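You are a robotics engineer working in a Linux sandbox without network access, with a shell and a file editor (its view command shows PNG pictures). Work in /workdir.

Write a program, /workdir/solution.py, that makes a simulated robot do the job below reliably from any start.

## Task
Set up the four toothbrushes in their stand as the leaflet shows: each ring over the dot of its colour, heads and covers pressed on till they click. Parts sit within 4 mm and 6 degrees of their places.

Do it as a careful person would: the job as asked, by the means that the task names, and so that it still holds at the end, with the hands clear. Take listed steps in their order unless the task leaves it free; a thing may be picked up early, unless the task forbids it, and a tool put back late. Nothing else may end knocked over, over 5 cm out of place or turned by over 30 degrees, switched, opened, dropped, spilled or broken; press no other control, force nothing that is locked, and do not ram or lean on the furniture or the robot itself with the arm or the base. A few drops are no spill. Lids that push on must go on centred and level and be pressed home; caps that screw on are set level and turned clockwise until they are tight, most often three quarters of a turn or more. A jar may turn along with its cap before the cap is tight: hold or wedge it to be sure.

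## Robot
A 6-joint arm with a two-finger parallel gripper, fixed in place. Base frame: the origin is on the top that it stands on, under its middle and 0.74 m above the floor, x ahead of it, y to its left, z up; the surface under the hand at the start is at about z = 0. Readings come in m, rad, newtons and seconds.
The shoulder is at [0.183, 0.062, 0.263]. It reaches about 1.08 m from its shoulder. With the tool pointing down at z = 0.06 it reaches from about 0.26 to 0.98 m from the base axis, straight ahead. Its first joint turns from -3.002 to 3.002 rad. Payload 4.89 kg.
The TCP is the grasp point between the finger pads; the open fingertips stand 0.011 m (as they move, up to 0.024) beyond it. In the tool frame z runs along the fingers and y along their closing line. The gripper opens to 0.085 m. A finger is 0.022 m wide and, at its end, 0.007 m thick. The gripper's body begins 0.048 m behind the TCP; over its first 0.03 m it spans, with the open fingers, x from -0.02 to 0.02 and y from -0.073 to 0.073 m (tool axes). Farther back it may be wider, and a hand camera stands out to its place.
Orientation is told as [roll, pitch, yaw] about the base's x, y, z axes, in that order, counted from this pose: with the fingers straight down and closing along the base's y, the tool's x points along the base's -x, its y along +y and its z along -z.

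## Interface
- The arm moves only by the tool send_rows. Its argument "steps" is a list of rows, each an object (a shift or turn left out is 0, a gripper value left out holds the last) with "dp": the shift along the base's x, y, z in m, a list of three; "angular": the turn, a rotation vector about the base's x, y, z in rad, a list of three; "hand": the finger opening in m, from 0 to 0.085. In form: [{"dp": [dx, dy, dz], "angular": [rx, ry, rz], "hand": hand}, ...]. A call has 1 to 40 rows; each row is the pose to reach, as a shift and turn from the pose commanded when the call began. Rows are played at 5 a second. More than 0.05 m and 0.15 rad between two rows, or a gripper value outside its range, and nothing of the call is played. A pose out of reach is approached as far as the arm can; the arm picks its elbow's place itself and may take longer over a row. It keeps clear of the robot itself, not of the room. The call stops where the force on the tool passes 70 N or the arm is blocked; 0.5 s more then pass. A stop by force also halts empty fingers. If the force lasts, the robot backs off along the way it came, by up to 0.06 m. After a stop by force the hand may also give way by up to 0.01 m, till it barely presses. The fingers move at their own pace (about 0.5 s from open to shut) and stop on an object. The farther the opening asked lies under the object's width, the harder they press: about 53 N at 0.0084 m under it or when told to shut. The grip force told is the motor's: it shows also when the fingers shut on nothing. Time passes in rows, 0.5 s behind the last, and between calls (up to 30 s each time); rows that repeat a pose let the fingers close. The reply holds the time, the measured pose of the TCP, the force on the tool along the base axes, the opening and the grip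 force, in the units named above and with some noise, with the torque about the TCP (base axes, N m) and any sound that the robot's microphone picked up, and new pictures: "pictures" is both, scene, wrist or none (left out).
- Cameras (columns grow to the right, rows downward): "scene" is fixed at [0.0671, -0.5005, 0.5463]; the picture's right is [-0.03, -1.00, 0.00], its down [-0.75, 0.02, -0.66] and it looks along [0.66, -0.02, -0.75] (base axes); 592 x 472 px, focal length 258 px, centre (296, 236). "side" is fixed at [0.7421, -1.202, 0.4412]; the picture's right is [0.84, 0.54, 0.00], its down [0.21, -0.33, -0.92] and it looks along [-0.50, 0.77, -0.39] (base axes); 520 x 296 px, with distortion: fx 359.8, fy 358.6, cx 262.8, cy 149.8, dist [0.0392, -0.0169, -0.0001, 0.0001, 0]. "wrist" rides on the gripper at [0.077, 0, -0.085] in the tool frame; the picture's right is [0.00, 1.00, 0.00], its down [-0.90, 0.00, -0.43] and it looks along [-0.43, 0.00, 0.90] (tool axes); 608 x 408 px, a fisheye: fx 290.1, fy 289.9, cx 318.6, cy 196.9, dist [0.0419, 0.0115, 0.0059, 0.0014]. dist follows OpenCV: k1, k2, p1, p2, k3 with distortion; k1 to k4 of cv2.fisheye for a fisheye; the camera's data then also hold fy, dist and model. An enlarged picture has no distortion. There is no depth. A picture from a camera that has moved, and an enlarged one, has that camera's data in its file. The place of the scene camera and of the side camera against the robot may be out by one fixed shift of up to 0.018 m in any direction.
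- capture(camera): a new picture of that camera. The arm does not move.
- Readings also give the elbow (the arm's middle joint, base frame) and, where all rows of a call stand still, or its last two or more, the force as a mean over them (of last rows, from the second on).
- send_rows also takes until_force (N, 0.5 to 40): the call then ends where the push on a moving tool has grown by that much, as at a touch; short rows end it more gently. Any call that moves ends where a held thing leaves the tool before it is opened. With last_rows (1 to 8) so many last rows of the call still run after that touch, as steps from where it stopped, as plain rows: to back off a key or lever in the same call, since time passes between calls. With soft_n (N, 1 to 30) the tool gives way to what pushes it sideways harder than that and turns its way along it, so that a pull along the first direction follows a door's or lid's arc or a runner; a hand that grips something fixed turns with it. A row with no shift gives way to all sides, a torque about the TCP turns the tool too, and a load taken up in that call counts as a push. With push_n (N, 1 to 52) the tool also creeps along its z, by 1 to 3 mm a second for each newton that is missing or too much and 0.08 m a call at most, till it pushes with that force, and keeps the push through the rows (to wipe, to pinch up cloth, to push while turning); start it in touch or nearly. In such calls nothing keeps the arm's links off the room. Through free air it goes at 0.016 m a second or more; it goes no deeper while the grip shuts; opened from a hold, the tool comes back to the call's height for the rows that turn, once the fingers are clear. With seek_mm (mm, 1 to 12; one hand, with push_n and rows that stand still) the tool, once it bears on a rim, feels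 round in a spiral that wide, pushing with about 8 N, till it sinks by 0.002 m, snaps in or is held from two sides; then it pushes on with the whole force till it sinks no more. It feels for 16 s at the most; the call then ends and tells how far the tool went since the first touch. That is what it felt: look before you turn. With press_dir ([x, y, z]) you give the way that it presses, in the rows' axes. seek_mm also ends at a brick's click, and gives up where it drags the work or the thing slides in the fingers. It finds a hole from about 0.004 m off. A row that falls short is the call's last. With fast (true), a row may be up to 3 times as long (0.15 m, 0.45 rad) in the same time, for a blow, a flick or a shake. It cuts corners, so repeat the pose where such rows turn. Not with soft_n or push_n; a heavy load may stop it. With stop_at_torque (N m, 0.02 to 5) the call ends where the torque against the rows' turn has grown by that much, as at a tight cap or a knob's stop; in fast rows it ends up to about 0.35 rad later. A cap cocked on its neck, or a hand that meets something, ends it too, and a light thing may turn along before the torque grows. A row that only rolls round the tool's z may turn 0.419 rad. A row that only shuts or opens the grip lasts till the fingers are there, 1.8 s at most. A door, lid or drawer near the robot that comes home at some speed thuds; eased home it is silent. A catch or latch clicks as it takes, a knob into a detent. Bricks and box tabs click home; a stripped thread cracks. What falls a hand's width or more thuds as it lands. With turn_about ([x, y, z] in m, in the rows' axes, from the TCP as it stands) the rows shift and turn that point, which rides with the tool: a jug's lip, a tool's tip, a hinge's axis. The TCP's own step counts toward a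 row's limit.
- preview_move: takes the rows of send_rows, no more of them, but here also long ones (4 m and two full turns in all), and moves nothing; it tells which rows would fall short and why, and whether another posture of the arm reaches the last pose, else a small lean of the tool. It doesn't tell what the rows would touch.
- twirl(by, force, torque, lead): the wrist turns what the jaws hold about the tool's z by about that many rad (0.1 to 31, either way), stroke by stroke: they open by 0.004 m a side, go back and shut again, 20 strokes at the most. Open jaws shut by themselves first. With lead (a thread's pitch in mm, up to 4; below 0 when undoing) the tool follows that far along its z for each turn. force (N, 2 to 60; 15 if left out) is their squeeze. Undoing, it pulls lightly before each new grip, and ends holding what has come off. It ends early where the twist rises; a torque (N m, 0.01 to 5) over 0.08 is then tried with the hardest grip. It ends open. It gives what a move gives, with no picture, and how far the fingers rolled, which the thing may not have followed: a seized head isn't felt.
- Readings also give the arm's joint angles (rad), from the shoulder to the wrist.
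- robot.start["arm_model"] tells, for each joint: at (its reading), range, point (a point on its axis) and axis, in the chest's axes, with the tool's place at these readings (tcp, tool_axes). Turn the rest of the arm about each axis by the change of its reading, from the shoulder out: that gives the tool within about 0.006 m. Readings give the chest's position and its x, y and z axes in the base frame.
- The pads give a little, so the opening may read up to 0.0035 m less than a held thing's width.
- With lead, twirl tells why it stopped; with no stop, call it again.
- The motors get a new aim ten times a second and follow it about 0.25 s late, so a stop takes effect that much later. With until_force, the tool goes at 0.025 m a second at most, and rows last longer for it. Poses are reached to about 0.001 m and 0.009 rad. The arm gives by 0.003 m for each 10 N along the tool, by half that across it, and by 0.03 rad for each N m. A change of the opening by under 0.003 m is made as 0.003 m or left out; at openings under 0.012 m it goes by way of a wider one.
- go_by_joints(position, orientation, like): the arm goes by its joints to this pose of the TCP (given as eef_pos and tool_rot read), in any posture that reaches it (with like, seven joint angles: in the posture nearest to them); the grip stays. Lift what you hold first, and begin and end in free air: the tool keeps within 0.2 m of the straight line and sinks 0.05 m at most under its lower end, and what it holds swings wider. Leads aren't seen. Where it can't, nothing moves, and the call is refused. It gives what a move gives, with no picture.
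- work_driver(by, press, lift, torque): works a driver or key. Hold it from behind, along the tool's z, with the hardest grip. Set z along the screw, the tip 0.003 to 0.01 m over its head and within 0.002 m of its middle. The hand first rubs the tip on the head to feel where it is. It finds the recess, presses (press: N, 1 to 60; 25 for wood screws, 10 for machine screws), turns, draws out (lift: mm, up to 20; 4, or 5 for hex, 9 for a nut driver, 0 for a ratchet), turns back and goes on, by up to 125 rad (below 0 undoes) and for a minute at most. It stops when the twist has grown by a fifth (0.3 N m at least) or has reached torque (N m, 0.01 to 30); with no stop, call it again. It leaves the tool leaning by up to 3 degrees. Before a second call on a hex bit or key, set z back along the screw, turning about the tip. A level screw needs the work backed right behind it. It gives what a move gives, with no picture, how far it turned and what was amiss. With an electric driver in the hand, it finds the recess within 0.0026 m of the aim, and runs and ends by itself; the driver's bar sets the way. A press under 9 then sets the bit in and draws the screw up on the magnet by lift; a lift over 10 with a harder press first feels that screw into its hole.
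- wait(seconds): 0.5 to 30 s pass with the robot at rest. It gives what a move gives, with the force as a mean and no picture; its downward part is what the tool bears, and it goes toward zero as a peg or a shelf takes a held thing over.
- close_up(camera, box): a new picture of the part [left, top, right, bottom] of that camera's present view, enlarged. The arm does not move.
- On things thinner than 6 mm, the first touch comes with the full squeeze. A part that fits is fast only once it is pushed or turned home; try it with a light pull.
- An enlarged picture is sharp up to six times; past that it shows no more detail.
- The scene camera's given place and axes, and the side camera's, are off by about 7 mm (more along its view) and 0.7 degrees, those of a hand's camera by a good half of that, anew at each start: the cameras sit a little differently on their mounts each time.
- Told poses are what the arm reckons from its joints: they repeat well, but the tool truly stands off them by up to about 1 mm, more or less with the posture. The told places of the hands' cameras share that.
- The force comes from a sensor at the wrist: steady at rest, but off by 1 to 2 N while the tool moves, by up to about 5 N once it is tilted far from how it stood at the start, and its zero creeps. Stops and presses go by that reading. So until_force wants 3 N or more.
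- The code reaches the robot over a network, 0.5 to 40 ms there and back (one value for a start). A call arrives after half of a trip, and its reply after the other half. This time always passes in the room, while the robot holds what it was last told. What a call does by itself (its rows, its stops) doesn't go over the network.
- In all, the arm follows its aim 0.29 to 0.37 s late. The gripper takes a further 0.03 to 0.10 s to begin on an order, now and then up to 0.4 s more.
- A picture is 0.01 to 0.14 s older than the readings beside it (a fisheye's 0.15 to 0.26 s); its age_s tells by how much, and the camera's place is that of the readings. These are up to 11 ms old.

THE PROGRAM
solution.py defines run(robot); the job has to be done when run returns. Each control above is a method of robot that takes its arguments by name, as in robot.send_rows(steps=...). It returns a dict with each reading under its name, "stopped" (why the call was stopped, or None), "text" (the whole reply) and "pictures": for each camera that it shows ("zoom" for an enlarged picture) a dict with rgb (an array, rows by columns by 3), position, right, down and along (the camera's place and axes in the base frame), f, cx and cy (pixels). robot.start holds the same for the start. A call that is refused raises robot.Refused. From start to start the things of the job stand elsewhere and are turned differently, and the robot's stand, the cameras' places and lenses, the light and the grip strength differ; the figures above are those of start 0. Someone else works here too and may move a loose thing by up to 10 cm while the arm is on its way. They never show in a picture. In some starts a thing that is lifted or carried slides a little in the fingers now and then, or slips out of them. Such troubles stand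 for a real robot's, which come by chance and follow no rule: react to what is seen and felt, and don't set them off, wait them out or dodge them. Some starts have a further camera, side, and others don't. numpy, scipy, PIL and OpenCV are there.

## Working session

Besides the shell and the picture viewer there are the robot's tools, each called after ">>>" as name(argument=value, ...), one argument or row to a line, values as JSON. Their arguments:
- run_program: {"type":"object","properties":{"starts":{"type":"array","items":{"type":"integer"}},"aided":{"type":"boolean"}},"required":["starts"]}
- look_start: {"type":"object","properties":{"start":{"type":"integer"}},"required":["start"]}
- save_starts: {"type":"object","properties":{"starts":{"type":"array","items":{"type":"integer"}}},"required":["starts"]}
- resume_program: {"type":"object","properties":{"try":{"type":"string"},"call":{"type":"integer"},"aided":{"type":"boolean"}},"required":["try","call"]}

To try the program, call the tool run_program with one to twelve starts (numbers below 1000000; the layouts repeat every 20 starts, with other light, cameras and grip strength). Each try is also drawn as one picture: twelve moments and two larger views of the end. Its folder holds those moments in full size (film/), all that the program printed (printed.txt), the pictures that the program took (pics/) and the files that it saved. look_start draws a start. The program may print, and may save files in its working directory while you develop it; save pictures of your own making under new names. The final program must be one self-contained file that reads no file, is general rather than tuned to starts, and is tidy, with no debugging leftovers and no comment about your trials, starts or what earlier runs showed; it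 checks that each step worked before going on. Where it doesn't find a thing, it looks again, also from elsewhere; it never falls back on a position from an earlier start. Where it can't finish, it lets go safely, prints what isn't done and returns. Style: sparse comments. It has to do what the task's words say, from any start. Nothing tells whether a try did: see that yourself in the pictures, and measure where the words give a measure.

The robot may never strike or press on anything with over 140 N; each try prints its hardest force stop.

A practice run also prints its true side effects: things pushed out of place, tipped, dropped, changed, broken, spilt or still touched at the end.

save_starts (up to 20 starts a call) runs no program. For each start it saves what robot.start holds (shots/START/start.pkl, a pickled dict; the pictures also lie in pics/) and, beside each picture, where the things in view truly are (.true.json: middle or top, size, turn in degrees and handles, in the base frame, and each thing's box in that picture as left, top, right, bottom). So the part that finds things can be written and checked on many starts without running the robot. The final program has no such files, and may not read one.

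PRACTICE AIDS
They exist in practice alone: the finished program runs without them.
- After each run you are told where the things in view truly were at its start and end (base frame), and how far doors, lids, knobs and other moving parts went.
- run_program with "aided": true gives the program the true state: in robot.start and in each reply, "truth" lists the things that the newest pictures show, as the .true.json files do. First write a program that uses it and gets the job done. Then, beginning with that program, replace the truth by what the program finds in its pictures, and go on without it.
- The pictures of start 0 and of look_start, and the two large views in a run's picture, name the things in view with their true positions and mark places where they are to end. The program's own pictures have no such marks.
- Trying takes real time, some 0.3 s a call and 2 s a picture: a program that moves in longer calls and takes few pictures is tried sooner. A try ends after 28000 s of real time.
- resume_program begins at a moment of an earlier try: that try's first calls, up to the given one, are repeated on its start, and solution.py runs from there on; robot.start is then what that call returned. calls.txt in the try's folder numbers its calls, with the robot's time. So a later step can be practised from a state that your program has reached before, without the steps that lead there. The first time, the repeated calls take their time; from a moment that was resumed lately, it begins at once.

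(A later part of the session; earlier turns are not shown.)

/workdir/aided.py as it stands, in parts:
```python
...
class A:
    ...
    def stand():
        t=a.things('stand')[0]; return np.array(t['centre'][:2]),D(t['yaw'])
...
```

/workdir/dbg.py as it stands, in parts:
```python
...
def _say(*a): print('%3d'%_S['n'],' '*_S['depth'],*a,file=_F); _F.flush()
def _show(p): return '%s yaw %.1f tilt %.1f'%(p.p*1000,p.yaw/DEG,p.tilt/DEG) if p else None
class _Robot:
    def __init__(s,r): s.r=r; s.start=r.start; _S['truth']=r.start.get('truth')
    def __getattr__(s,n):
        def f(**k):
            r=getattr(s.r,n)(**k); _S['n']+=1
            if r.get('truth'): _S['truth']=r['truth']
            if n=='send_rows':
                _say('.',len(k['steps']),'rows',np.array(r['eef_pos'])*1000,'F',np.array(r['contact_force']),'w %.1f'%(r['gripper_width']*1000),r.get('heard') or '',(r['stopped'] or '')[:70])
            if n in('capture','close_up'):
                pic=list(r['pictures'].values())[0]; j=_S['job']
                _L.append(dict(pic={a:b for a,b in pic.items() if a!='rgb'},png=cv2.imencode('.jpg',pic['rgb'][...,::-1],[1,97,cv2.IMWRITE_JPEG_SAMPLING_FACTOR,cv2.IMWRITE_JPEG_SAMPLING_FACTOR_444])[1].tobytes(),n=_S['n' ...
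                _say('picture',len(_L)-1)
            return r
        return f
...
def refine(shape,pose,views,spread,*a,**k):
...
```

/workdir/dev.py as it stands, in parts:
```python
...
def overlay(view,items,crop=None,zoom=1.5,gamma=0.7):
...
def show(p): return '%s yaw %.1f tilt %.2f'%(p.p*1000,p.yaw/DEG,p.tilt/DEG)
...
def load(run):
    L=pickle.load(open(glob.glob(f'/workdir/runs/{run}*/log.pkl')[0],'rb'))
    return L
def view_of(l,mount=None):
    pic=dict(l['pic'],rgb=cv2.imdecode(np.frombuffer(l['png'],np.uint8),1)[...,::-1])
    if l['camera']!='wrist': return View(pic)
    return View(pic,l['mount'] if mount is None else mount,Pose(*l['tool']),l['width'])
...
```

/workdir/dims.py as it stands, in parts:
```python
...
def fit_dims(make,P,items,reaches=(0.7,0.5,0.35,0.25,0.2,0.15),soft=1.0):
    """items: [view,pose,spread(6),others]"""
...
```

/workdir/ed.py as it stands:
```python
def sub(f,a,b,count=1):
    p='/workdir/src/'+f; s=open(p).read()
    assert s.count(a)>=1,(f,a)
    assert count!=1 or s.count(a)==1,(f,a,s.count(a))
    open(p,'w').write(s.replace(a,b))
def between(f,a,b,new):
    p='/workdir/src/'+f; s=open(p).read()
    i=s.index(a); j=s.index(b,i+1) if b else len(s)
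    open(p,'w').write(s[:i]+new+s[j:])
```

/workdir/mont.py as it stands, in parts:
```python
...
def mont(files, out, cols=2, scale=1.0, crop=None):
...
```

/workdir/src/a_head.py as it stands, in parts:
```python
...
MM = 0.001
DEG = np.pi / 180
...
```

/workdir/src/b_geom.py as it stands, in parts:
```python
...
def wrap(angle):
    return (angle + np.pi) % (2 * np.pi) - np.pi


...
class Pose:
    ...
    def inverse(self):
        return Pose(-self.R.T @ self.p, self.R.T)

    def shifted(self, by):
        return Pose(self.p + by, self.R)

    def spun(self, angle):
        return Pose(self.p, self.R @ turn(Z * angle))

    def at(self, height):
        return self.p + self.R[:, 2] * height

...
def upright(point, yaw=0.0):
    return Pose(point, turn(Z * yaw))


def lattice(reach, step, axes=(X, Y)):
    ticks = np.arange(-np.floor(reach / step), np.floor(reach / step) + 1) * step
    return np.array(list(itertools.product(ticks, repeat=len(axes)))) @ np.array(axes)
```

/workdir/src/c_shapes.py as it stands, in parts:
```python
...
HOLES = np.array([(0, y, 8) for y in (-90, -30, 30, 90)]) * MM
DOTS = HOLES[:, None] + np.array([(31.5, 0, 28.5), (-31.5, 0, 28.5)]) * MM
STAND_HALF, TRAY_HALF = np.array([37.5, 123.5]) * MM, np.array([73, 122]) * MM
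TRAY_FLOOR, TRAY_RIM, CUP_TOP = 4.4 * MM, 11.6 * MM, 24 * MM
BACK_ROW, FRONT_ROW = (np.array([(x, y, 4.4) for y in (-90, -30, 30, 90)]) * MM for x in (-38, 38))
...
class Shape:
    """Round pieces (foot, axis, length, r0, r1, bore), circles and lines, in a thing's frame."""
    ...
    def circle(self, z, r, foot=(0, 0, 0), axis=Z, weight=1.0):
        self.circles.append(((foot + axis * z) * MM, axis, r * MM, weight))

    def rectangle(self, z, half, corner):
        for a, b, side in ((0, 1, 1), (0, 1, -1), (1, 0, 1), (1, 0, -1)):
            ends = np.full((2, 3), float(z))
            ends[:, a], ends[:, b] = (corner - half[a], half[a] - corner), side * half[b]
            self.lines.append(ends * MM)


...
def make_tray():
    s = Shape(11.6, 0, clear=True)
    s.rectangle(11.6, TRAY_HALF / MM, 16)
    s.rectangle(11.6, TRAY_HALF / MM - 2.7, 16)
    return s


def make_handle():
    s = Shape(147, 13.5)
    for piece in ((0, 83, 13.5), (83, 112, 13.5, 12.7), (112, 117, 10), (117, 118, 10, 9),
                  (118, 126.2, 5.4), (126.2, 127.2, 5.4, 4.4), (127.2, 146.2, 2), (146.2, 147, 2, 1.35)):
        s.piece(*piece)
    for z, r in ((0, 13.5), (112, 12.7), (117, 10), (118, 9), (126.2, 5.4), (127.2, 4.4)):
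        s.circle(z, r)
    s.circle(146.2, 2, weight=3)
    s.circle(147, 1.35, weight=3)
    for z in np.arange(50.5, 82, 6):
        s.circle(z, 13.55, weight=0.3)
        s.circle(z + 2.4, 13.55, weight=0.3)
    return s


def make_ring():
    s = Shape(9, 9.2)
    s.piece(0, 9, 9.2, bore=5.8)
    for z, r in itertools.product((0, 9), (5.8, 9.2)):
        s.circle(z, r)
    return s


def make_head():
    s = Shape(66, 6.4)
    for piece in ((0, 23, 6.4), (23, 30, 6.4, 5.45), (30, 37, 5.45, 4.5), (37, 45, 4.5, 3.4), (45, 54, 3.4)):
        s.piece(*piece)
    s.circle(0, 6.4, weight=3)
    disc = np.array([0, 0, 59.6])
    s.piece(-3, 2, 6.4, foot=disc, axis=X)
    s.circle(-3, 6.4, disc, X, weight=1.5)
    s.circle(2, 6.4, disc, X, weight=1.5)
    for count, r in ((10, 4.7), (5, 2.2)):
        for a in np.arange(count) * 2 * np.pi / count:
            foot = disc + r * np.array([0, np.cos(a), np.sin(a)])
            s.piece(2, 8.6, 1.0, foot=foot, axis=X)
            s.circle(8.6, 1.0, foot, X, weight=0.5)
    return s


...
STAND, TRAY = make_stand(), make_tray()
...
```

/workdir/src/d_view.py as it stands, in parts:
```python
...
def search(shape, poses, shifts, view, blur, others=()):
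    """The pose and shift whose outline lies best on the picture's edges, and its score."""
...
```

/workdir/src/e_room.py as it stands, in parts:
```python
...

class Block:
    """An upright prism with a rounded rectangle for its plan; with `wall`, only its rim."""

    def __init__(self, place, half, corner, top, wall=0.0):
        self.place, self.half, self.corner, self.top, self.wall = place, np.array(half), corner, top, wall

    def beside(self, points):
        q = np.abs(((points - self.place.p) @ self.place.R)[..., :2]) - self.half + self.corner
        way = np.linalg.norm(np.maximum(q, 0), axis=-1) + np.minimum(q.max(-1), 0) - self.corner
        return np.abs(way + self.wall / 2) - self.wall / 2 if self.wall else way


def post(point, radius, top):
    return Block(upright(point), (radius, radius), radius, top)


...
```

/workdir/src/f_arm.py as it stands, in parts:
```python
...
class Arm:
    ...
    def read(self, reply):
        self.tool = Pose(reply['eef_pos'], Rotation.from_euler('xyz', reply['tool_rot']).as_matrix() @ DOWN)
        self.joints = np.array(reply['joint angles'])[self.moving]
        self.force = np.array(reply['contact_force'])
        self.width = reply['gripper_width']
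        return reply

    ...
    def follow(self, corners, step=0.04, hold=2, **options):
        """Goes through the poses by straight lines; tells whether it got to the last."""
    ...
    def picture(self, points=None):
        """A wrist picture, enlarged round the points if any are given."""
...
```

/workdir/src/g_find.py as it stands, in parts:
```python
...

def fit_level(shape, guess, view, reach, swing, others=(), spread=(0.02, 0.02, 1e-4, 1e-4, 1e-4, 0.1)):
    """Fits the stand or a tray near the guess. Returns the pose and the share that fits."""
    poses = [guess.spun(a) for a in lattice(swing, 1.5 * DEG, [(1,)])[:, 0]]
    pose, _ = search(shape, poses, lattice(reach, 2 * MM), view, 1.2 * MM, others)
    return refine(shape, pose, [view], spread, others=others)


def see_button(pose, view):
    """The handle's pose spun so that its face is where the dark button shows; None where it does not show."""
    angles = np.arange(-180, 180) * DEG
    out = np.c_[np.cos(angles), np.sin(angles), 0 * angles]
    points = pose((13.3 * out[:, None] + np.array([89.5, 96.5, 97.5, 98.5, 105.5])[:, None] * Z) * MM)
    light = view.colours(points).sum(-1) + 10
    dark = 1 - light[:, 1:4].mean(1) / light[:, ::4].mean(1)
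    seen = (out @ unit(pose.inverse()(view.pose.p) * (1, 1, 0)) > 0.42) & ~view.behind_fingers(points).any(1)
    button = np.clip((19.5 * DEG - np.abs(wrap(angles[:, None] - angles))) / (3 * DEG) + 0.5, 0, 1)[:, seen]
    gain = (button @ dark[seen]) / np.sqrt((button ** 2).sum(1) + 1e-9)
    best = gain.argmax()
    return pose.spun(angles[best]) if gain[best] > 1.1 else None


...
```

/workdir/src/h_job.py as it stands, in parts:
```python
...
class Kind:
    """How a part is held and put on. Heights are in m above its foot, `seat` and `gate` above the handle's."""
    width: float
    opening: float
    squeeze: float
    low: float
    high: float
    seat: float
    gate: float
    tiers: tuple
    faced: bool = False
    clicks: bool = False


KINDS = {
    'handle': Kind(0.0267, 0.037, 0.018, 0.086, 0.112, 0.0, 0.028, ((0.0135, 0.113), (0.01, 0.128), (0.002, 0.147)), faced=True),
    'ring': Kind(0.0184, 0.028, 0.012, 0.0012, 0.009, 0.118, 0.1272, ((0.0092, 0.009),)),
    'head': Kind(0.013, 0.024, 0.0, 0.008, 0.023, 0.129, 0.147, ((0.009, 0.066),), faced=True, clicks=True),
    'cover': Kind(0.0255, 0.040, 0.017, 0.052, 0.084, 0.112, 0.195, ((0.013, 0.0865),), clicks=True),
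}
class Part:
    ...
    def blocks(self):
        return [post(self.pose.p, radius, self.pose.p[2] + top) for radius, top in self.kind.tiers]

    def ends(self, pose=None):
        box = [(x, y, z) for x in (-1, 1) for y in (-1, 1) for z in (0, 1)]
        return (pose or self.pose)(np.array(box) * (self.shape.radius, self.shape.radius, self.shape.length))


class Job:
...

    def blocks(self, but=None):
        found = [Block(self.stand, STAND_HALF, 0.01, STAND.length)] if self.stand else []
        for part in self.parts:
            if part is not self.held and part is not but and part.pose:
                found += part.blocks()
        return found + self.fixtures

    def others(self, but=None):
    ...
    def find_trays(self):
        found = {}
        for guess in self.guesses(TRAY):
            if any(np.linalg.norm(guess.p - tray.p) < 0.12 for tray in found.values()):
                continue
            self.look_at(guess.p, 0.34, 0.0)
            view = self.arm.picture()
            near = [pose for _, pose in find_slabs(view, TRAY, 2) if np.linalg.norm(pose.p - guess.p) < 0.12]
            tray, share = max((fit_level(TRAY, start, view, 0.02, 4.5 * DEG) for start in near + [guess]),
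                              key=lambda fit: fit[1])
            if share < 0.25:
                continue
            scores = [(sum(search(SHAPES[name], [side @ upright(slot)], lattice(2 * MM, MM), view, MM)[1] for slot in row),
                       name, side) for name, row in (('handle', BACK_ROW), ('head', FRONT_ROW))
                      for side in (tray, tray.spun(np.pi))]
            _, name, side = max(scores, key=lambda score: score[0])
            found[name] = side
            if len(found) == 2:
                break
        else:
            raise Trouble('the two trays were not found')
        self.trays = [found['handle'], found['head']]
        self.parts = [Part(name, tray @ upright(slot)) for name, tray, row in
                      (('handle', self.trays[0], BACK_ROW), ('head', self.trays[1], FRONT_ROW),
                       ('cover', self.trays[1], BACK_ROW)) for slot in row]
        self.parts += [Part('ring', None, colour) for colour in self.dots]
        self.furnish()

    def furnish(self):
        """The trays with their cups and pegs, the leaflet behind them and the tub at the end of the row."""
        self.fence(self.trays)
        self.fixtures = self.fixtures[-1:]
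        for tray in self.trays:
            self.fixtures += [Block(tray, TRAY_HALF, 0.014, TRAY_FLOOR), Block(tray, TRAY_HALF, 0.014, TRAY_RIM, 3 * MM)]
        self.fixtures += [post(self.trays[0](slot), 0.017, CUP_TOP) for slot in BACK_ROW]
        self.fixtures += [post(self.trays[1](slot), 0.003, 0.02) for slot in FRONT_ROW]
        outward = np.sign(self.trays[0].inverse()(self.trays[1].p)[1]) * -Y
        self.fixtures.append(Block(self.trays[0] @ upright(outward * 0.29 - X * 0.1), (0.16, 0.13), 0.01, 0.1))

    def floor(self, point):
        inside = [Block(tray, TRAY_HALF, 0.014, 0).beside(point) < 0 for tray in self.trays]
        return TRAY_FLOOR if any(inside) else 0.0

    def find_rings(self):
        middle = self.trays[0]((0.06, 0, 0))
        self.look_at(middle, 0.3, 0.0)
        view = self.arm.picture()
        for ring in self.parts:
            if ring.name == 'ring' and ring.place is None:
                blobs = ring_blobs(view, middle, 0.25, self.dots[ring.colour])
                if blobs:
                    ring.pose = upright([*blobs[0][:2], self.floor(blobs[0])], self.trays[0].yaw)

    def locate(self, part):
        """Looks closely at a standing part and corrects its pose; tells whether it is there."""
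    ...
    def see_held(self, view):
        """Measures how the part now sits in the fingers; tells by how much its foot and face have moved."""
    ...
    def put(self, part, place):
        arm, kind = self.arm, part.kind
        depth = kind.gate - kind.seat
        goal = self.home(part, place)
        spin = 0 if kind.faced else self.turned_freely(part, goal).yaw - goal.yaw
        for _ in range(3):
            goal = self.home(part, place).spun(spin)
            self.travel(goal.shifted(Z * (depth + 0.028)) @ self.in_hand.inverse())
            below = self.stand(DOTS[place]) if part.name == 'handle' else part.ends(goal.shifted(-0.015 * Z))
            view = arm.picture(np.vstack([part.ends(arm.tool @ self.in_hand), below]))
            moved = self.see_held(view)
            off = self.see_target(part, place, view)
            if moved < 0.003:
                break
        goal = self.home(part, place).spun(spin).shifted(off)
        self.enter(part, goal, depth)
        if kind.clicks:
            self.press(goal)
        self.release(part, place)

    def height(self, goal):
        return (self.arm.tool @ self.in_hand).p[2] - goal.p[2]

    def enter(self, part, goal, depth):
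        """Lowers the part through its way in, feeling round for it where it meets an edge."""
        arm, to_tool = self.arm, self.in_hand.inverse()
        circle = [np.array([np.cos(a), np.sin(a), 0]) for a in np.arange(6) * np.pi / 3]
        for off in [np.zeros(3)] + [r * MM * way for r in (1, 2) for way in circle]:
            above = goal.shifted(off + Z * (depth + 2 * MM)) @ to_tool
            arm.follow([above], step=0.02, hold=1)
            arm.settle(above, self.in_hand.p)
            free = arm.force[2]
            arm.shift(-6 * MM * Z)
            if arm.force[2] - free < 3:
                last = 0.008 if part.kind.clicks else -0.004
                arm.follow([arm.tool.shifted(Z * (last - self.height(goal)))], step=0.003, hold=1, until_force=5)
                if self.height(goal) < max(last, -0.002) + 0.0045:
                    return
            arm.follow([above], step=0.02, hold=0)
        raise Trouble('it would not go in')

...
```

View /workdir/v/a.png

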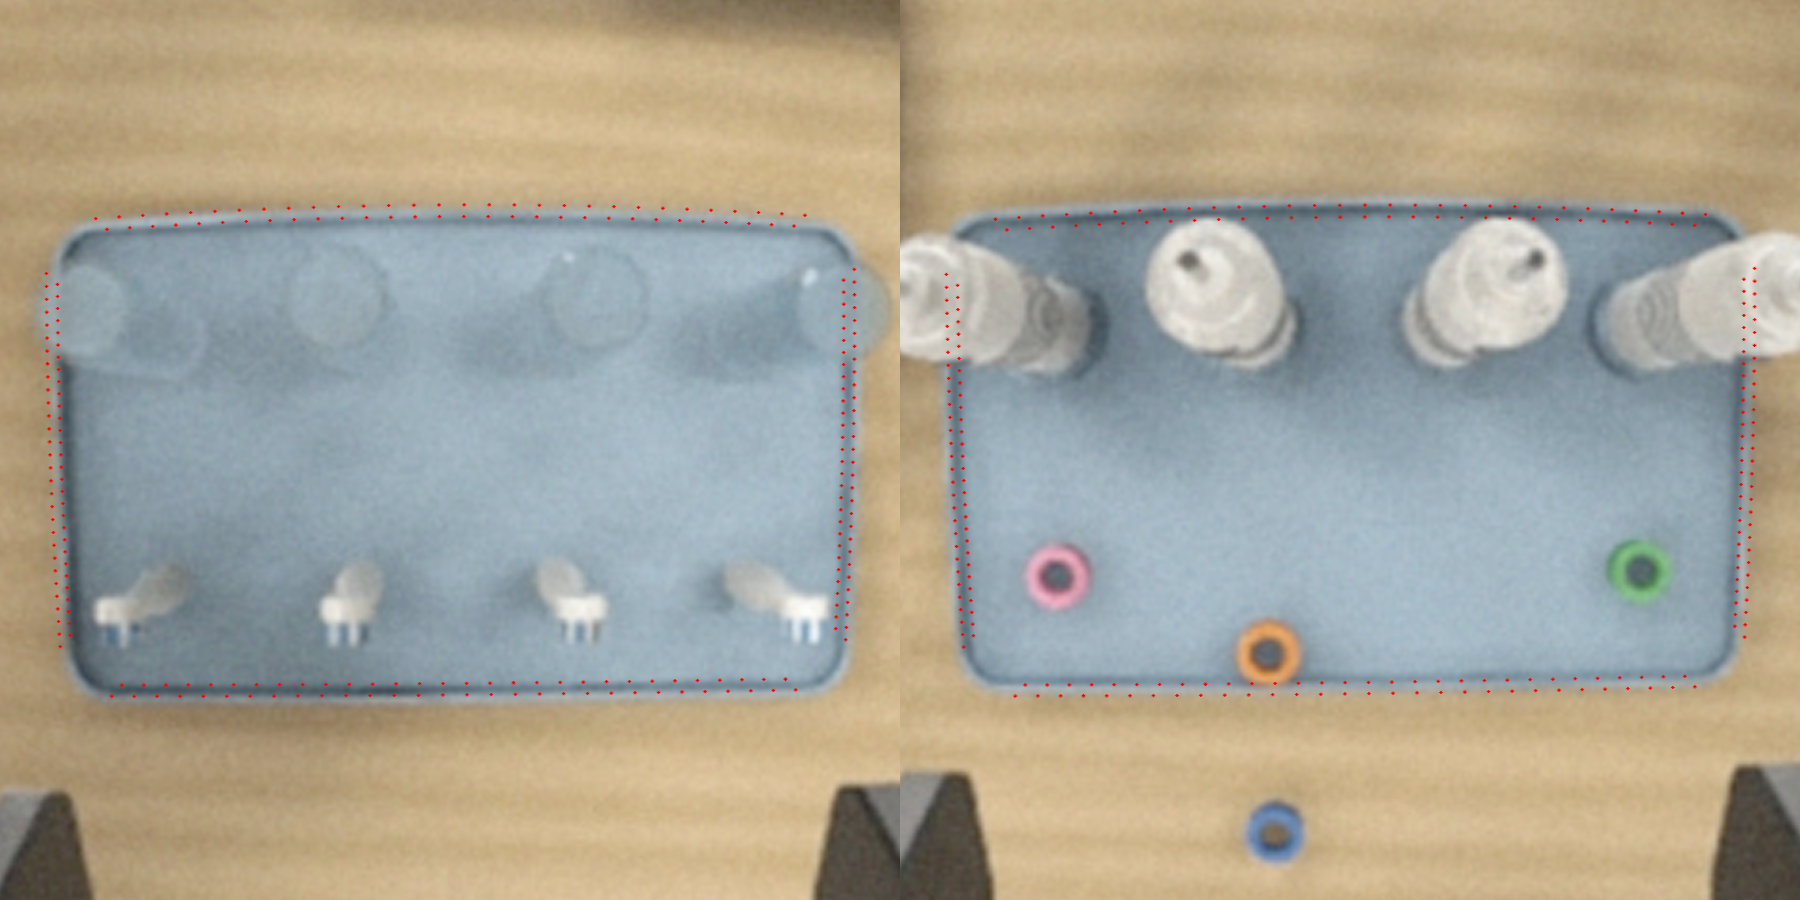

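```bash
cd /workdir && cat > t7.py <<'E'
from dims import *
L=load('014'); M=np.r_[np.radians([0.02,0.73,0.40]),np.array([-1.87,2.3,-3.25])*MM]
vo=lambda l:view_of(l,M)
def tray(hx,hy,w):
    s=Shape(11.6,0,clear=True); s.rectangle(11.6,np.array([hx,hy]),16); s.rectangle(11.6,np.array([hx,hy])-w,16); return s
items=[[vo(L[6]),upright((0.285,-0.21,0)),(0.003,0.003,1e-5,1e-5,1e-5,1e-2),()],[vo(L[7]),upright((0.285,-0.79,0)),(0.003,0.003,1e-5,1e-5,1e-5,1e-2),()]]
P=fit_dims(tray,dict(hx=75,hy=125,w=2.6),items,(1,.7,.5,.5),soft=2)
for it in items: print(show(it[1]))
for it in items:
    for d in ((5,7),(-11,3),(3,-13)):
        p,q=fit_level(tray(**P),it[1].shifted(np.r_[d,0]*MM).spun(0.02),it[0],0.02,4.5*DEG); print(show(p),q)
mont([overlay(it[0],[(tray(**P),it[1])],900) for it in items],'v/a.png',2)
E
python3 t7.py
```

```text
hx=75.06(0.34) hy=124.79(0.40) w=2.35(0.39) share 0.48
[ 285.   -209.66   -0.  ] yaw 0.1 tilt 0.00
[ 284.9  -790.29    0.  ] yaw 0.2 tilt 0.00
[ 283.69 -209.59   -0.  ] yaw -0.7 tilt 0.00 0.41551055772036405
[ 283.69 -209.59   -0.  ] yaw -0.7 tilt 0.00 0.41551055772036405
[ 283.69 -209.59   -0.  ] yaw -0.7 tilt 0.00 0.41551055772036405
[ 285.86 -790.33    0.  ] yaw -0.5 tilt 0.00 0.4461058988772789
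[ 285.86 -790.33    0.  ] yaw -0.5 tilt 0.00 0.4461058988772789
[ 285.86 -790.33    0.  ] yaw -0.5 tilt 0.00 0.4461058988772789
```

View /workdir/v/a.png

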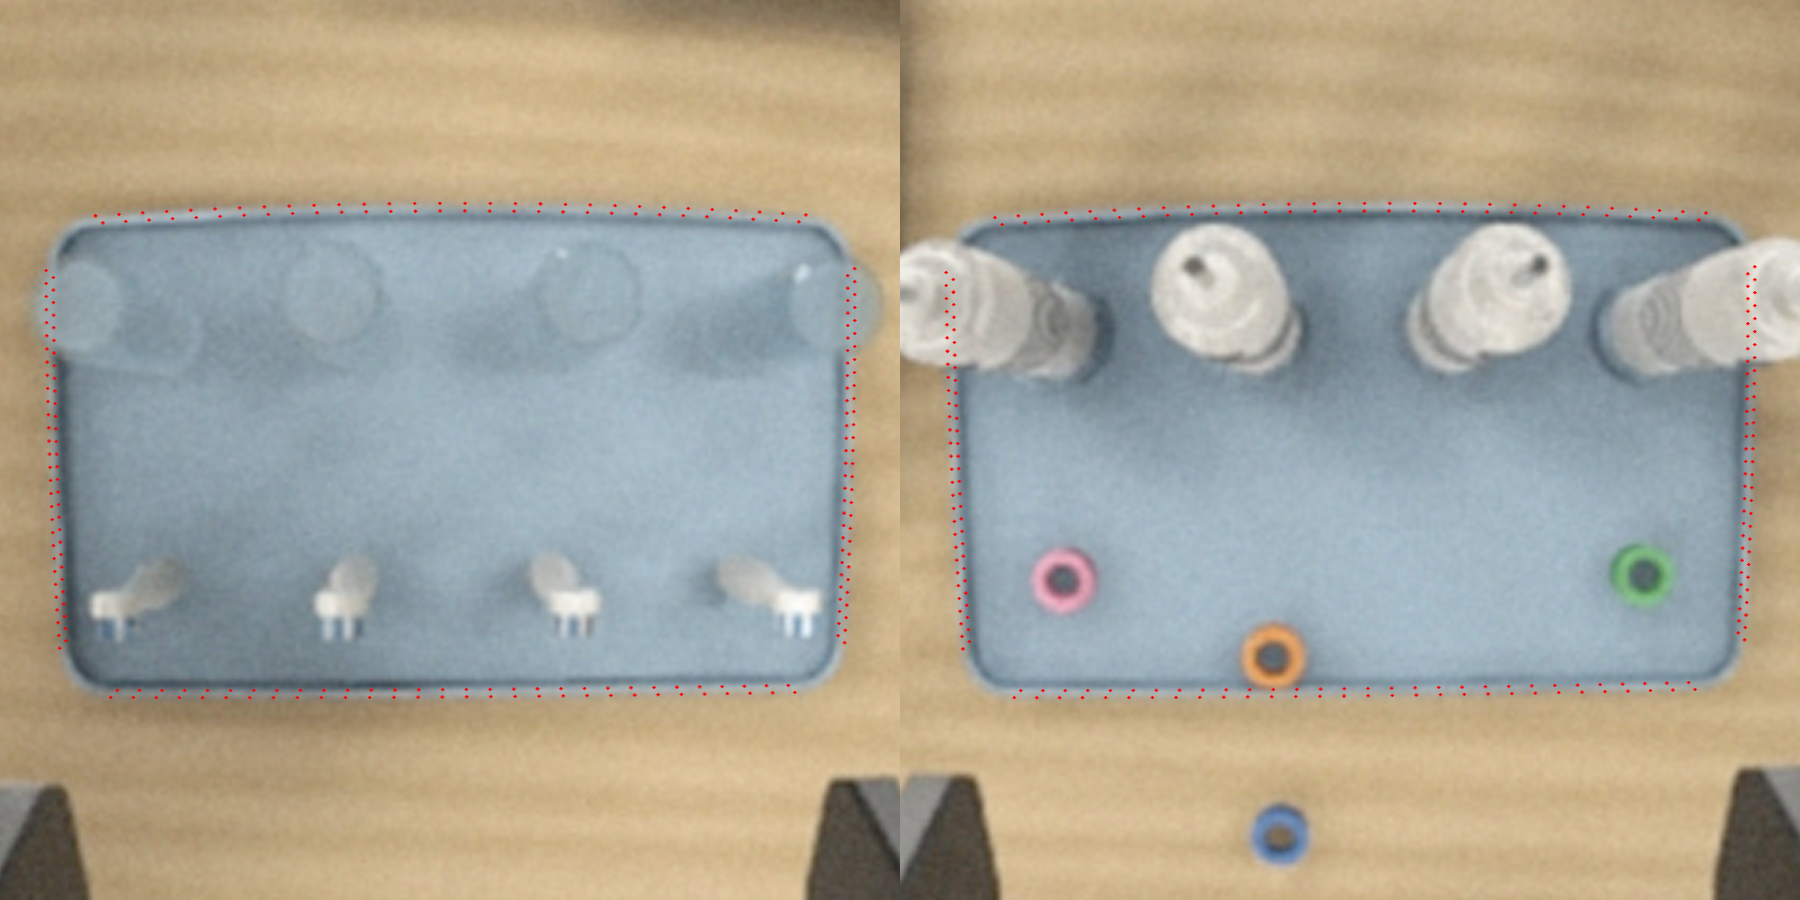

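```bash
cd /workdir
python3 - <<'E'
from ed import *
sub('c_shapes.py','np.array([37.5, 123.5]) * MM, np.array([73, 122]) * MM','np.array([38, 125]) * MM, np.array([75, 125]) * MM')
sub('c_shapes.py','TRAY_FLOOR, TRAY_RIM, CUP_TOP = 4.4 * MM, 11.6 * MM, 24 * MM','TRAY_FLOOR, TRAY_RIM, TRAY_WALL, CUP_TOP = np.array([4.4, 11.6, 2.4, 24]) * MM')
sub('c_shapes.py','TRAY_HALF / MM - 2.7, 16','(TRAY_HALF - TRAY_WALL) / MM, 16')
between('c_shapes.py','def make_handle','def make_head','''def make_handle():
    s = Shape(147, 13.6)
    for piece in ((0, 83, 13.6), (83, 112, 13.6, 13), (112, 117, 10.2), (117, 118, 10.2, 9.2),
                  (118, 126, 5.5), (126, 127, 5.5, 4.5), (127, 146.2, 2), (146.2, 147, 2, 1.35)):
        s.piece(*piece)
    for z, r in ((112, 13), (117, 10.2), (118, 9.2), (126, 5.5), (127, 4.5)):
        s.circle(z, r)
    s.circle(146.2, 2, weight=3)
    s.circle(147, 1.35, weight=3)
    return s


def make_ring():
    s = Shape(8.3, 9.35)
    s.piece(0, 8.3, 9.35, bore=5.95)
    for z, r in itertools.product((0, 8.3), (5.95, 9.35)):
        s.circle(z, r)
    return s


''')
between('e_room.py','class Block','def post','''class Block:
    """An upright prism with a rounded rectangle for its plan; if `hollow`, all that lies round it."""

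    def __init__(self, place, half, corner, top, hollow=False):
        self.place, self.half, self.corner, self.top, self.hollow = place, np.array(half), corner, top, hollow

    def beside(self, points):
        q = np.abs(((points - self.place.p) @ self.place.R)[..., :2]) - self.half + self.corner
        way = np.linalg.norm(np.maximum(q, 0), axis=-1) + np.minimum(q.max(-1), 0) - self.corner
        return -way if self.hollow else way


''')
sub('h_job.py','''    def blocks(self, but=None):
        found = [Block(self.stand, STAND_HALF, 0.01, STAND.length)] if self.stand else []
''','''    def blocks(self, but=None):
        found = [Block(self.stand, STAND_HALF, 0.01, STAND.length)] if self.stand else []
        for tray in self.trays:
            found.append(Block(tray, TRAY_HALF, 0.014, TRAY_RIM))
            if but and but.pose and found[-1].beside(but.pose.p) < -TRAY_WALL:
                found[-1] = Block(tray, TRAY_HALF - TRAY_WALL, 0.012, TRAY_RIM, hollow=True)
''')
sub('h_job.py','''        for tray in self.trays:
            self.fixtures += [Block(tray, TRAY_HALF, 0.014, TRAY_FLOOR), Block(tray, TRAY_HALF, 0.014, TRAY_RIM, 3 * MM)]
''','')
sub('h_job.py','''            if share < 0.25:
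                continue
''','''            if share < 0.25:
                continue
            view = self.arm.picture(tray(np.vstack(TRAY.lines)))
            tray, _ = fit_level(TRAY, tray, view, 0.003, 1.2 * DEG, fine=True)
''')
between('g_find.py','def fit_level','def see_button','''def fit_level(shape, guess, view, reach, swing, others=(), fine=False, spread=(0.02, 0.02, 1e-4, 1e-4, 1e-4, 0.1)):
    """Fits the stand or a tray near the guess. Returns the pose and the share that fits."""
    step = 0.5 * MM if fine else 2 * MM
    poses = [guess.spun(a) for a in lattice(swing, step / 0.08, [(1,)])[:, 0]]
    pose, _ = search(shape, poses, lattice(reach, step), view, 0.6 * step, others)
    return refine(shape, pose, [view], spread, others=others)


''')
sub('h_job.py','''                    ring.pose = upright([*blobs[0][:2], self.floor(blobs[0])], self.trays[0].yaw)
''','''                    pose = upright([*blobs[0][:2], self.floor(blobs[0])], self.trays[0].yaw)
                    ring.pose, _ = search(ring.shape, [pose], lattice(4 * MM, 0.5 * MM), view, 0.5 * MM)
''')
sub('h_job.py',"0.1272, ((0.0092, 0.009),)","0.127, ((0.0094, 0.009),)")
sub('h_job.py','''        self.enter(part, goal, depth)
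        if kind.clicks:
''','''        self.enter(part, goal, depth)
        if kind.faced:
            self.see_held(arm.picture(part.ends(arm.tool @ self.in_hand)))
            held = arm.tool @ self.in_hand
            if abs(wrap(goal.yaw - held.yaw)) > 1.2 * DEG:
                arm.follow([held.spun(wrap(goal.yaw - held.yaw)) @ self.in_hand.inverse()], hold=1)
        if kind.clicks:
''')
sub('h_job.py','''            above = goal.shifted(off + Z * (depth + 2 * MM)) @ to_tool
''','''            above = goal.shifted(off + Z * (depth + 2 * MM) + self.stand.R[:, 0] * part.kind.bias) @ to_tool
''')
sub('h_job.py','''                arm.follow([arm.tool.shifted(Z * (last - self.height(goal)))], step=0.003, hold=1, until_force=5)
''','''                way = Z * (last - self.height(goal)) - self.stand.R[:, 0] * part.kind.bias
                arm.follow([arm.tool.shifted(way)], step=0.003, hold=1, until_force=5)
''')
sub('h_job.py','''    clicks: bool = False
''','''    clicks: bool = False
    bias: float = 0.0
''')
sub('h_job.py',"((0.013, 0.0865),), clicks=True)","((0.013, 0.0865),), clicks=True, bias=0.0015)")
s=open('dbg.py').read()
s=s.replace("""            if r.get('truth'): _S['truth']=r['truth']
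""","""            if r.get('truth'): _S['truth']=r['truth']; _watch(r['truth'])
""")
s=s.replace("class _Robot:","""_K={}
def _watch(T):
    j=_S['job']
    for t in T:
        c=np.array(t['centre']); known=_K.setdefault(t['name'],[])
        if j and j.held and j.held.name in t['name'] and np.linalg.norm(c-(j.arm.tool@j.in_hand).at(j.held.shape.length/2))<0.02: continue
        if not any(np.linalg.norm(c-k)<0.004 for k in known):
            known.append(c)
            if _S['n']>0 and not (j and j.stand and c[2]>0.07 and np.linalg.norm((j.stand(HOLES)-c)[:,:2],axis=1).min()<0.005 and t['tilt']<5): _say('NEW',t['name'],c*1000,t['yaw'],t['tilt'])
class _Robot:""").replace("_S['truth']=r.start.get('truth')","_S['truth']=r.start.get('truth'); _watch(_S['truth'] or [])")
open('dbg.py','w').write(s)
E
python3 build.py dbg.py && python3 -c "import solution"
```

```text
(no output)
```

>>> run_program(
  starts=[0],
  aided=true,
)

```text
start 0: the program ran to its end; ended at 221 s after 123 calls; force stops 0; side effects: none; picture: runs/015_start0/film.png
truly, at the start (base frame, m): toothbrush stand middle [0.351, -0.481, 0.018], turned -157.0 degrees; toothbrush handle middle [0.247, -0.88, 0.078], turned 90.0 degrees; blue marker ring middle [0.409, -0.815, 0.004], turned 111.0 degrees; toothbrush handle middle [0.247, -0.82, 0.078], turned 90.0 degrees; pink marker ring middle [0.323, -0.88, 0.008], turned 90.0 degrees; toothbrush handle middle [0.247, -0.76, 0.078], turned 90.0 degrees; green marker ring middle [0.323, -0.7, 0.008], turned 90.0 degrees; toothbrush handle middle [0.247, -0.7, 0.078], turned 90.0 degrees; orange marker ring middle [0.348, -0.815, 0.008], turned -17.0 degrees; sonic brush head middle [0.324, -0.3, 0.037], turned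 90.0 degrees; travel cover middle [0.247, -0.3, 0.047], turned 90.0 degrees; sonic brush head middle [0.324, -0.24, 0.037], turned 90.0 degrees; travel cover middle [0.247, -0.24, 0.047], turned 90.0 degrees; sonic brush head middle [0.324, -0.18, 0.037], turned 90.0 degrees; travel cover middle [0.247, -0.18, 0.047], turned 90.0 degrees; sonic brush head middle [0.324, -0.12, 0.037], turned 90.0 degrees
truly, at the end (base frame, m): toothbrush stand middle [0.351, -0.481, 0.018], turned -157.0 degrees; toothbrush handle middle [0.267, -0.515, 0.082], turned -158.0 degrees; blue marker ring middle [0.435, -0.447, 0.13], turned 178.0 degrees; toothbrush handle middle [0.324, -0.492, 0.082], turned -158.0 degrees; pink marker ring middle [0.38, -0.47, 0.13], turned -142.0 degrees; toothbrush handle middle [0.379, -0.469, 0.082], turned -157.0 degrees; green marker ring middle [0.324, -0.492, 0.13], turned 127.0 degrees; toothbrush handle middle [0.435, -0.447, 0.082], turned -158.0 degrees; orange marker ring middle [0.347, -0.815, 0.008], turned -18.0 degrees; sonic brush head middle [0.324, -0.3, 0.037], turned 90.0 degrees; travel cover middle [0.247, -0.3, 0.047], turned 90.0 degrees; sonic brush head middle [0.324, -0.24, 0.037], turned 90.0 degrees; travel cover middle [0.247, -0.24, 0.047], turned 90.0 degrees; sonic brush head middle [0.324, -0.18, 0.037], turned 90.0 degrees; travel cover middle [0.247, -0.18, 0.047], turned 90.0 degrees; sonic brush head middle [0.324, -0.12, 0.037], turned 90.0 degrees
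^^^^^^^^^^^^^
  File "solution.py", line 1134, in run
    Job(robot).work()
    ~~~~~~~~~~~~~~~^^
  File "solution.py", line 1192, in g
    out=f(s,*a,**k)
  File "solution.py", line 1128, in work
    self.pick(part, self.home(part, place))
    ~~~~~~~~~^^^^^^^^^^^^^^^^^^^^^^^^^^^^^^
  File "solution.py", line 1192, in g
    out=f(s,*a,**k)
  File "solution.py", line 990, in pick
    grip, before = self.plan_grip(part, goal), part.pose
                   ~~~~~~~~~~~~~~^^^^^^^^^^^^
  File "solution.py", line 1192, in g
    out=f(s,*a,**k)
  File "solution.py", line 984, in plan_grip
    raise Trouble('there is no way to take hold of it')
<run_path>.Trouble: there is no way to take hold of it

real 198 s, cpu 14 s, pictures 36
```

```bash
cd /workdir && cut -c1-170 runs/015_start0/trace.txt | grep -v ' \. ' | grep -E 'fit|mount|grip|!|NEW' | head -80
```

```text
  2     fit stand [ 348.8 -479.3   -0. ] yaw -67.2 tilt 0.0 share 0.69 | err [-2.2  1.7  0.2] yaw 179.8 (tilt 0)
  4     fit stand [ 349.2 -480.1   -4.1] yaw 112.6 tilt 0.9 share 0.97 | err [-1.6  1.1 -3.8] yaw -0.4 (tilt 0)
  6     fit stand [ 351.4 -482.1   -4. ] yaw 112.7 tilt 1.0 share 0.97 | err [ 0.2 -0.8 -3.7] yaw -0.3 (tilt 0)
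  8     fit stand [ 347.7 -481.    -2.9] yaw 113.2 tilt 0.7 share 0.97 | err [-3.3  0.2 -2.7] yaw 0.2 (tilt 0)
 10     fit stand [ 348.8 -479.1   -4.1] yaw 112.4 tilt 0.8 share 0.97 | err [-2.   1.7 -3.9] yaw -0.6 (tilt 0)
 12     fit stand [ 353.2 -477.8   -3.6] yaw 113.0 tilt 0.8 share 0.98 | err [ 2.2  3.  -3.4] yaw -0.0 (tilt 0)
 12     mount [0.  0.7 0.5] [-2.   2.3 -3.3] [ 351.1 -480.    -0.2] yaw 112.5 tilt 0.0 rms 0.10
 15     fit tray [ 285.1 -209.5   -0. ] yaw 0.0 tilt 0.0 share 0.42 
 15     fit tray [ 286.7 -209.3   -0. ] yaw -0.6 tilt 0.0 share 0.34 
 16     fit tray [ 284.5 -208.8    0. ] yaw -0.0 tilt 0.0 share 0.45 
 18     fit tray [ 285.  -790.4    0. ] yaw 0.0 tilt 0.0 share 0.51 
 18     fit tray [ 285.  -790.4    0. ] yaw 0.0 tilt 0.0 share 0.51 
 19     fit tray [ 285.  -790.7   -0. ] yaw -0.0 tilt 0.0 share 0.53 
 19    > plan_grip handle
 19     = grip [  0.   0. 110.] [180.   0.   0.]
 22     fit handle [ 246.8 -699.6    4.4] yaw 0.0 tilt 0.0 share 0.64 | err [-0.2  0.4 -0.1] yaw 0.0 (tilt 0)
 27     fit handle [ 433.2 -445.7   63.4] yaw 112.9 tilt 0.8 share 0.66 | err [-0.8  0.5 -0.1] yaw 0.9 (tilt 1)
 27     fit stand [ 351.1 -480.    -0.2] yaw 112.5 tilt 0.0 share 0.97 | err [0.1 1.  0.1] yaw -0.5 (tilt 0)
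 32     fit handle [ 434.3 -445.9    7.9] yaw 112.5 tilt 0.3 share 0.63 | err [-0.4  1.1 -0.6] yaw 0.5 (tilt 0)
 35      fit handle [ 434.2 -446.1    7.8] yaw 112.5 tilt 0.0 share 0.65 | err [-0.8  0.9 -0.7] yaw 0.5 (tilt 0)
 35    > plan_grip handle
 35     = grip [  0.   0. 110.] [180.   0.   0.]
 37     fit handle [ 246.7 -759.6    4.4] yaw 0.0 tilt 0.0 share 0.61 | err [-0.3  0.4 -0.1] yaw 0.0 (tilt 0)
 42     fit handle [ 379.3 -467.6   63.2] yaw 112.3 tilt 0.6 share 0.66 | err [-0.6  0.7 -0.3] yaw 0.3 (tilt 1)
 42     fit stand [ 351.3 -480.1   -0.2] yaw 113.0 tilt 0.0 share 0.94 | err [0.3 0.9 0.1] yaw -0.0 (tilt 0)
 46     fit handle [ 379.  -468.3    7.9] yaw 112.9 tilt 0.3 share 0.60 | err [-0.7  0.4 -0.6] yaw -0.1 (tilt 0)
 49      fit handle [ 378.9 -468.8    7.8] yaw 113.0 tilt 0.0 share 0.61 | err [-0.1  0.2 -0.7] yaw 0.0 (tilt 0)
 49    > plan_grip handle
 49     = grip [  0.   0. 110.] [180.   0.   0.]
 51     fit handle [ 246.6 -819.9    4.4] yaw 0.0 tilt 0.0 share 0.63 | err [-0.4  0.1 -0.1] yaw 0.0 (tilt 0)
 56     fit handle [ 324.  -492.2   63.3] yaw 113.4 tilt 0.3 share 0.66 | err [ 0.1  0.4 -0.2] yaw 0.4 (tilt 0)
 56     fit stand [ 351.4 -480.    -0.1] yaw 112.4 tilt 0.0 share 0.93 | err [0.4 1.  0.1] yaw -0.6 (tilt 0)
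 61     fit handle [ 324.4 -491.1    7.7] yaw 112.4 tilt 0.3 share 0.60 | err [-0.4  0.5 -0.8] yaw 0.4 (tilt 0)
 64      fit handle [ 324.3 -491.     7.9] yaw 112.5 tilt 0.0 share 0.63 | err [ 0.3  1.  -0.6] yaw 0.5 (tilt 0)
 64    > plan_grip handle
 64     = grip [ -2.6   1.5 110. ] [150.   0.   0.]
 66     fit handle [ 246.6 -880.     4.4] yaw -0.1 tilt 0.0 share 0.62 | err [-0.4 -0.  -0.1] yaw -0.1 (tilt 0)
 71     fit handle [ 269.4 -515.5   63.6] yaw 112.1 tilt 0.2 share 0.64 | err [0.2 0.7 0.1] yaw -0.9 (tilt 0)
 71     fit stand [ 351.3 -479.8   -0.1] yaw 112.5 tilt 0.0 share 0.97 | err [0.3 1.2 0.2] yaw -0.5 (tilt 0)
 75     fit handle [ 267.3 -514.4    7.9] yaw 112.7 tilt 0.3 share 0.64 | err [-0.3  0.5 -0.6] yaw 0.7 (tilt 0)
 78      fit handle [ 267.1 -514.7    7.9] yaw 112.4 tilt 0.0 share 0.58 | err [ 0.1  0.3 -0.6] yaw 0.4 (tilt 0)
 80    > plan_grip bluering
 80     = grip [ 0.   0.  25.6] [180.   0.   0.]
 83     fit ring [ 407.7 -815.2    0. ] yaw -0.0 tilt 0.0 share 0.89 | err [-1.3 -0.2  0.2] yaw -21.0 (tilt 0)
 88     fit ring [ 434.8 -443.8  164.4] yaw 67.1 tilt 0.3 share 0.75 | err [-0.1  1.1  0.5] yaw -20.9 (tilt 0)
 88     fit handle [ 434.2 -446.3    7.9] yaw 111.5 tilt 0.1 share 0.72 | err [-0.9  0.7 -0.6] yaw -0.5 (tilt 0)
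 94      fit ring [ 434.4 -446.7  125.9] yaw 112.5 tilt 0.0 share 0.90 | err [-0.6  0.3  0. ] yaw 24.5 (tilt 0)
 94    > plan_grip pinkring
 94     = grip [-4.2  4.2 25.6] [135.   0.   0.]
 96     fit ring [ 322.2 -879.9    4.4] yaw -0.0 tilt 0.0 share 0.93 | err [-0.8  0.1  0.6] yaw -0.0 (tilt 0)
101     fit ring [ 379.1 -467.4  163.6] yaw 127.3 tilt 0.6 share 0.69 | err [ 0.1  0.5 -0.3] yaw -0.7 (tilt 0)
101     fit handle [ 379.3 -468.9    7.9] yaw 113.0 tilt 0.1 share 0.68 | err [ 0.3  0.1 -0.6] yaw 0.0 (tilt 0)
108      fit ring [ 379.  -469.5  125.9] yaw 112.5 tilt 0.0 share 0.87 | err [-1.   0.5  0. ] yaw -15.5 (tilt 0)
108    > plan_grip greenring
108     = grip [ 0.   0.  25.6] [180.   0.   0.]
110     fit ring [ 322.6 -699.3    4.4] yaw -0.0 tilt 0.0 share 0.84 | err [-0.4  0.7  0.5] yaw -0.0 (tilt 0)
115     fit ring [ 324.  -491.   163.1] yaw 37.7 tilt 0.4 share 0.61 | err [-0.   1.   0.3] yaw -0.3 (tilt 0)
115     fit handle [ 324.3 -491.     7.9] yaw 111.5 tilt 0.1 share 0.71 | err [ 0.3  1.1 -0.6] yaw -0.5 (tilt 0)
123      fit ring [ 324.3 -491.4  125.9] yaw 112.5 tilt 0.0 share 0.85 | err [0.3 0.6 0. ] yaw 75.5 (tilt 0)
123    > plan_grip orangering
123     ! Trouble('there is no way to take hold of it')
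123    ! Trouble('there is no way to take hold of it')
123   ! Trouble('there is no way to take hold of it')
    grip, before = self.plan_grip(part, goal), part.pose
  File "solution.py", line 984, in plan_grip
```

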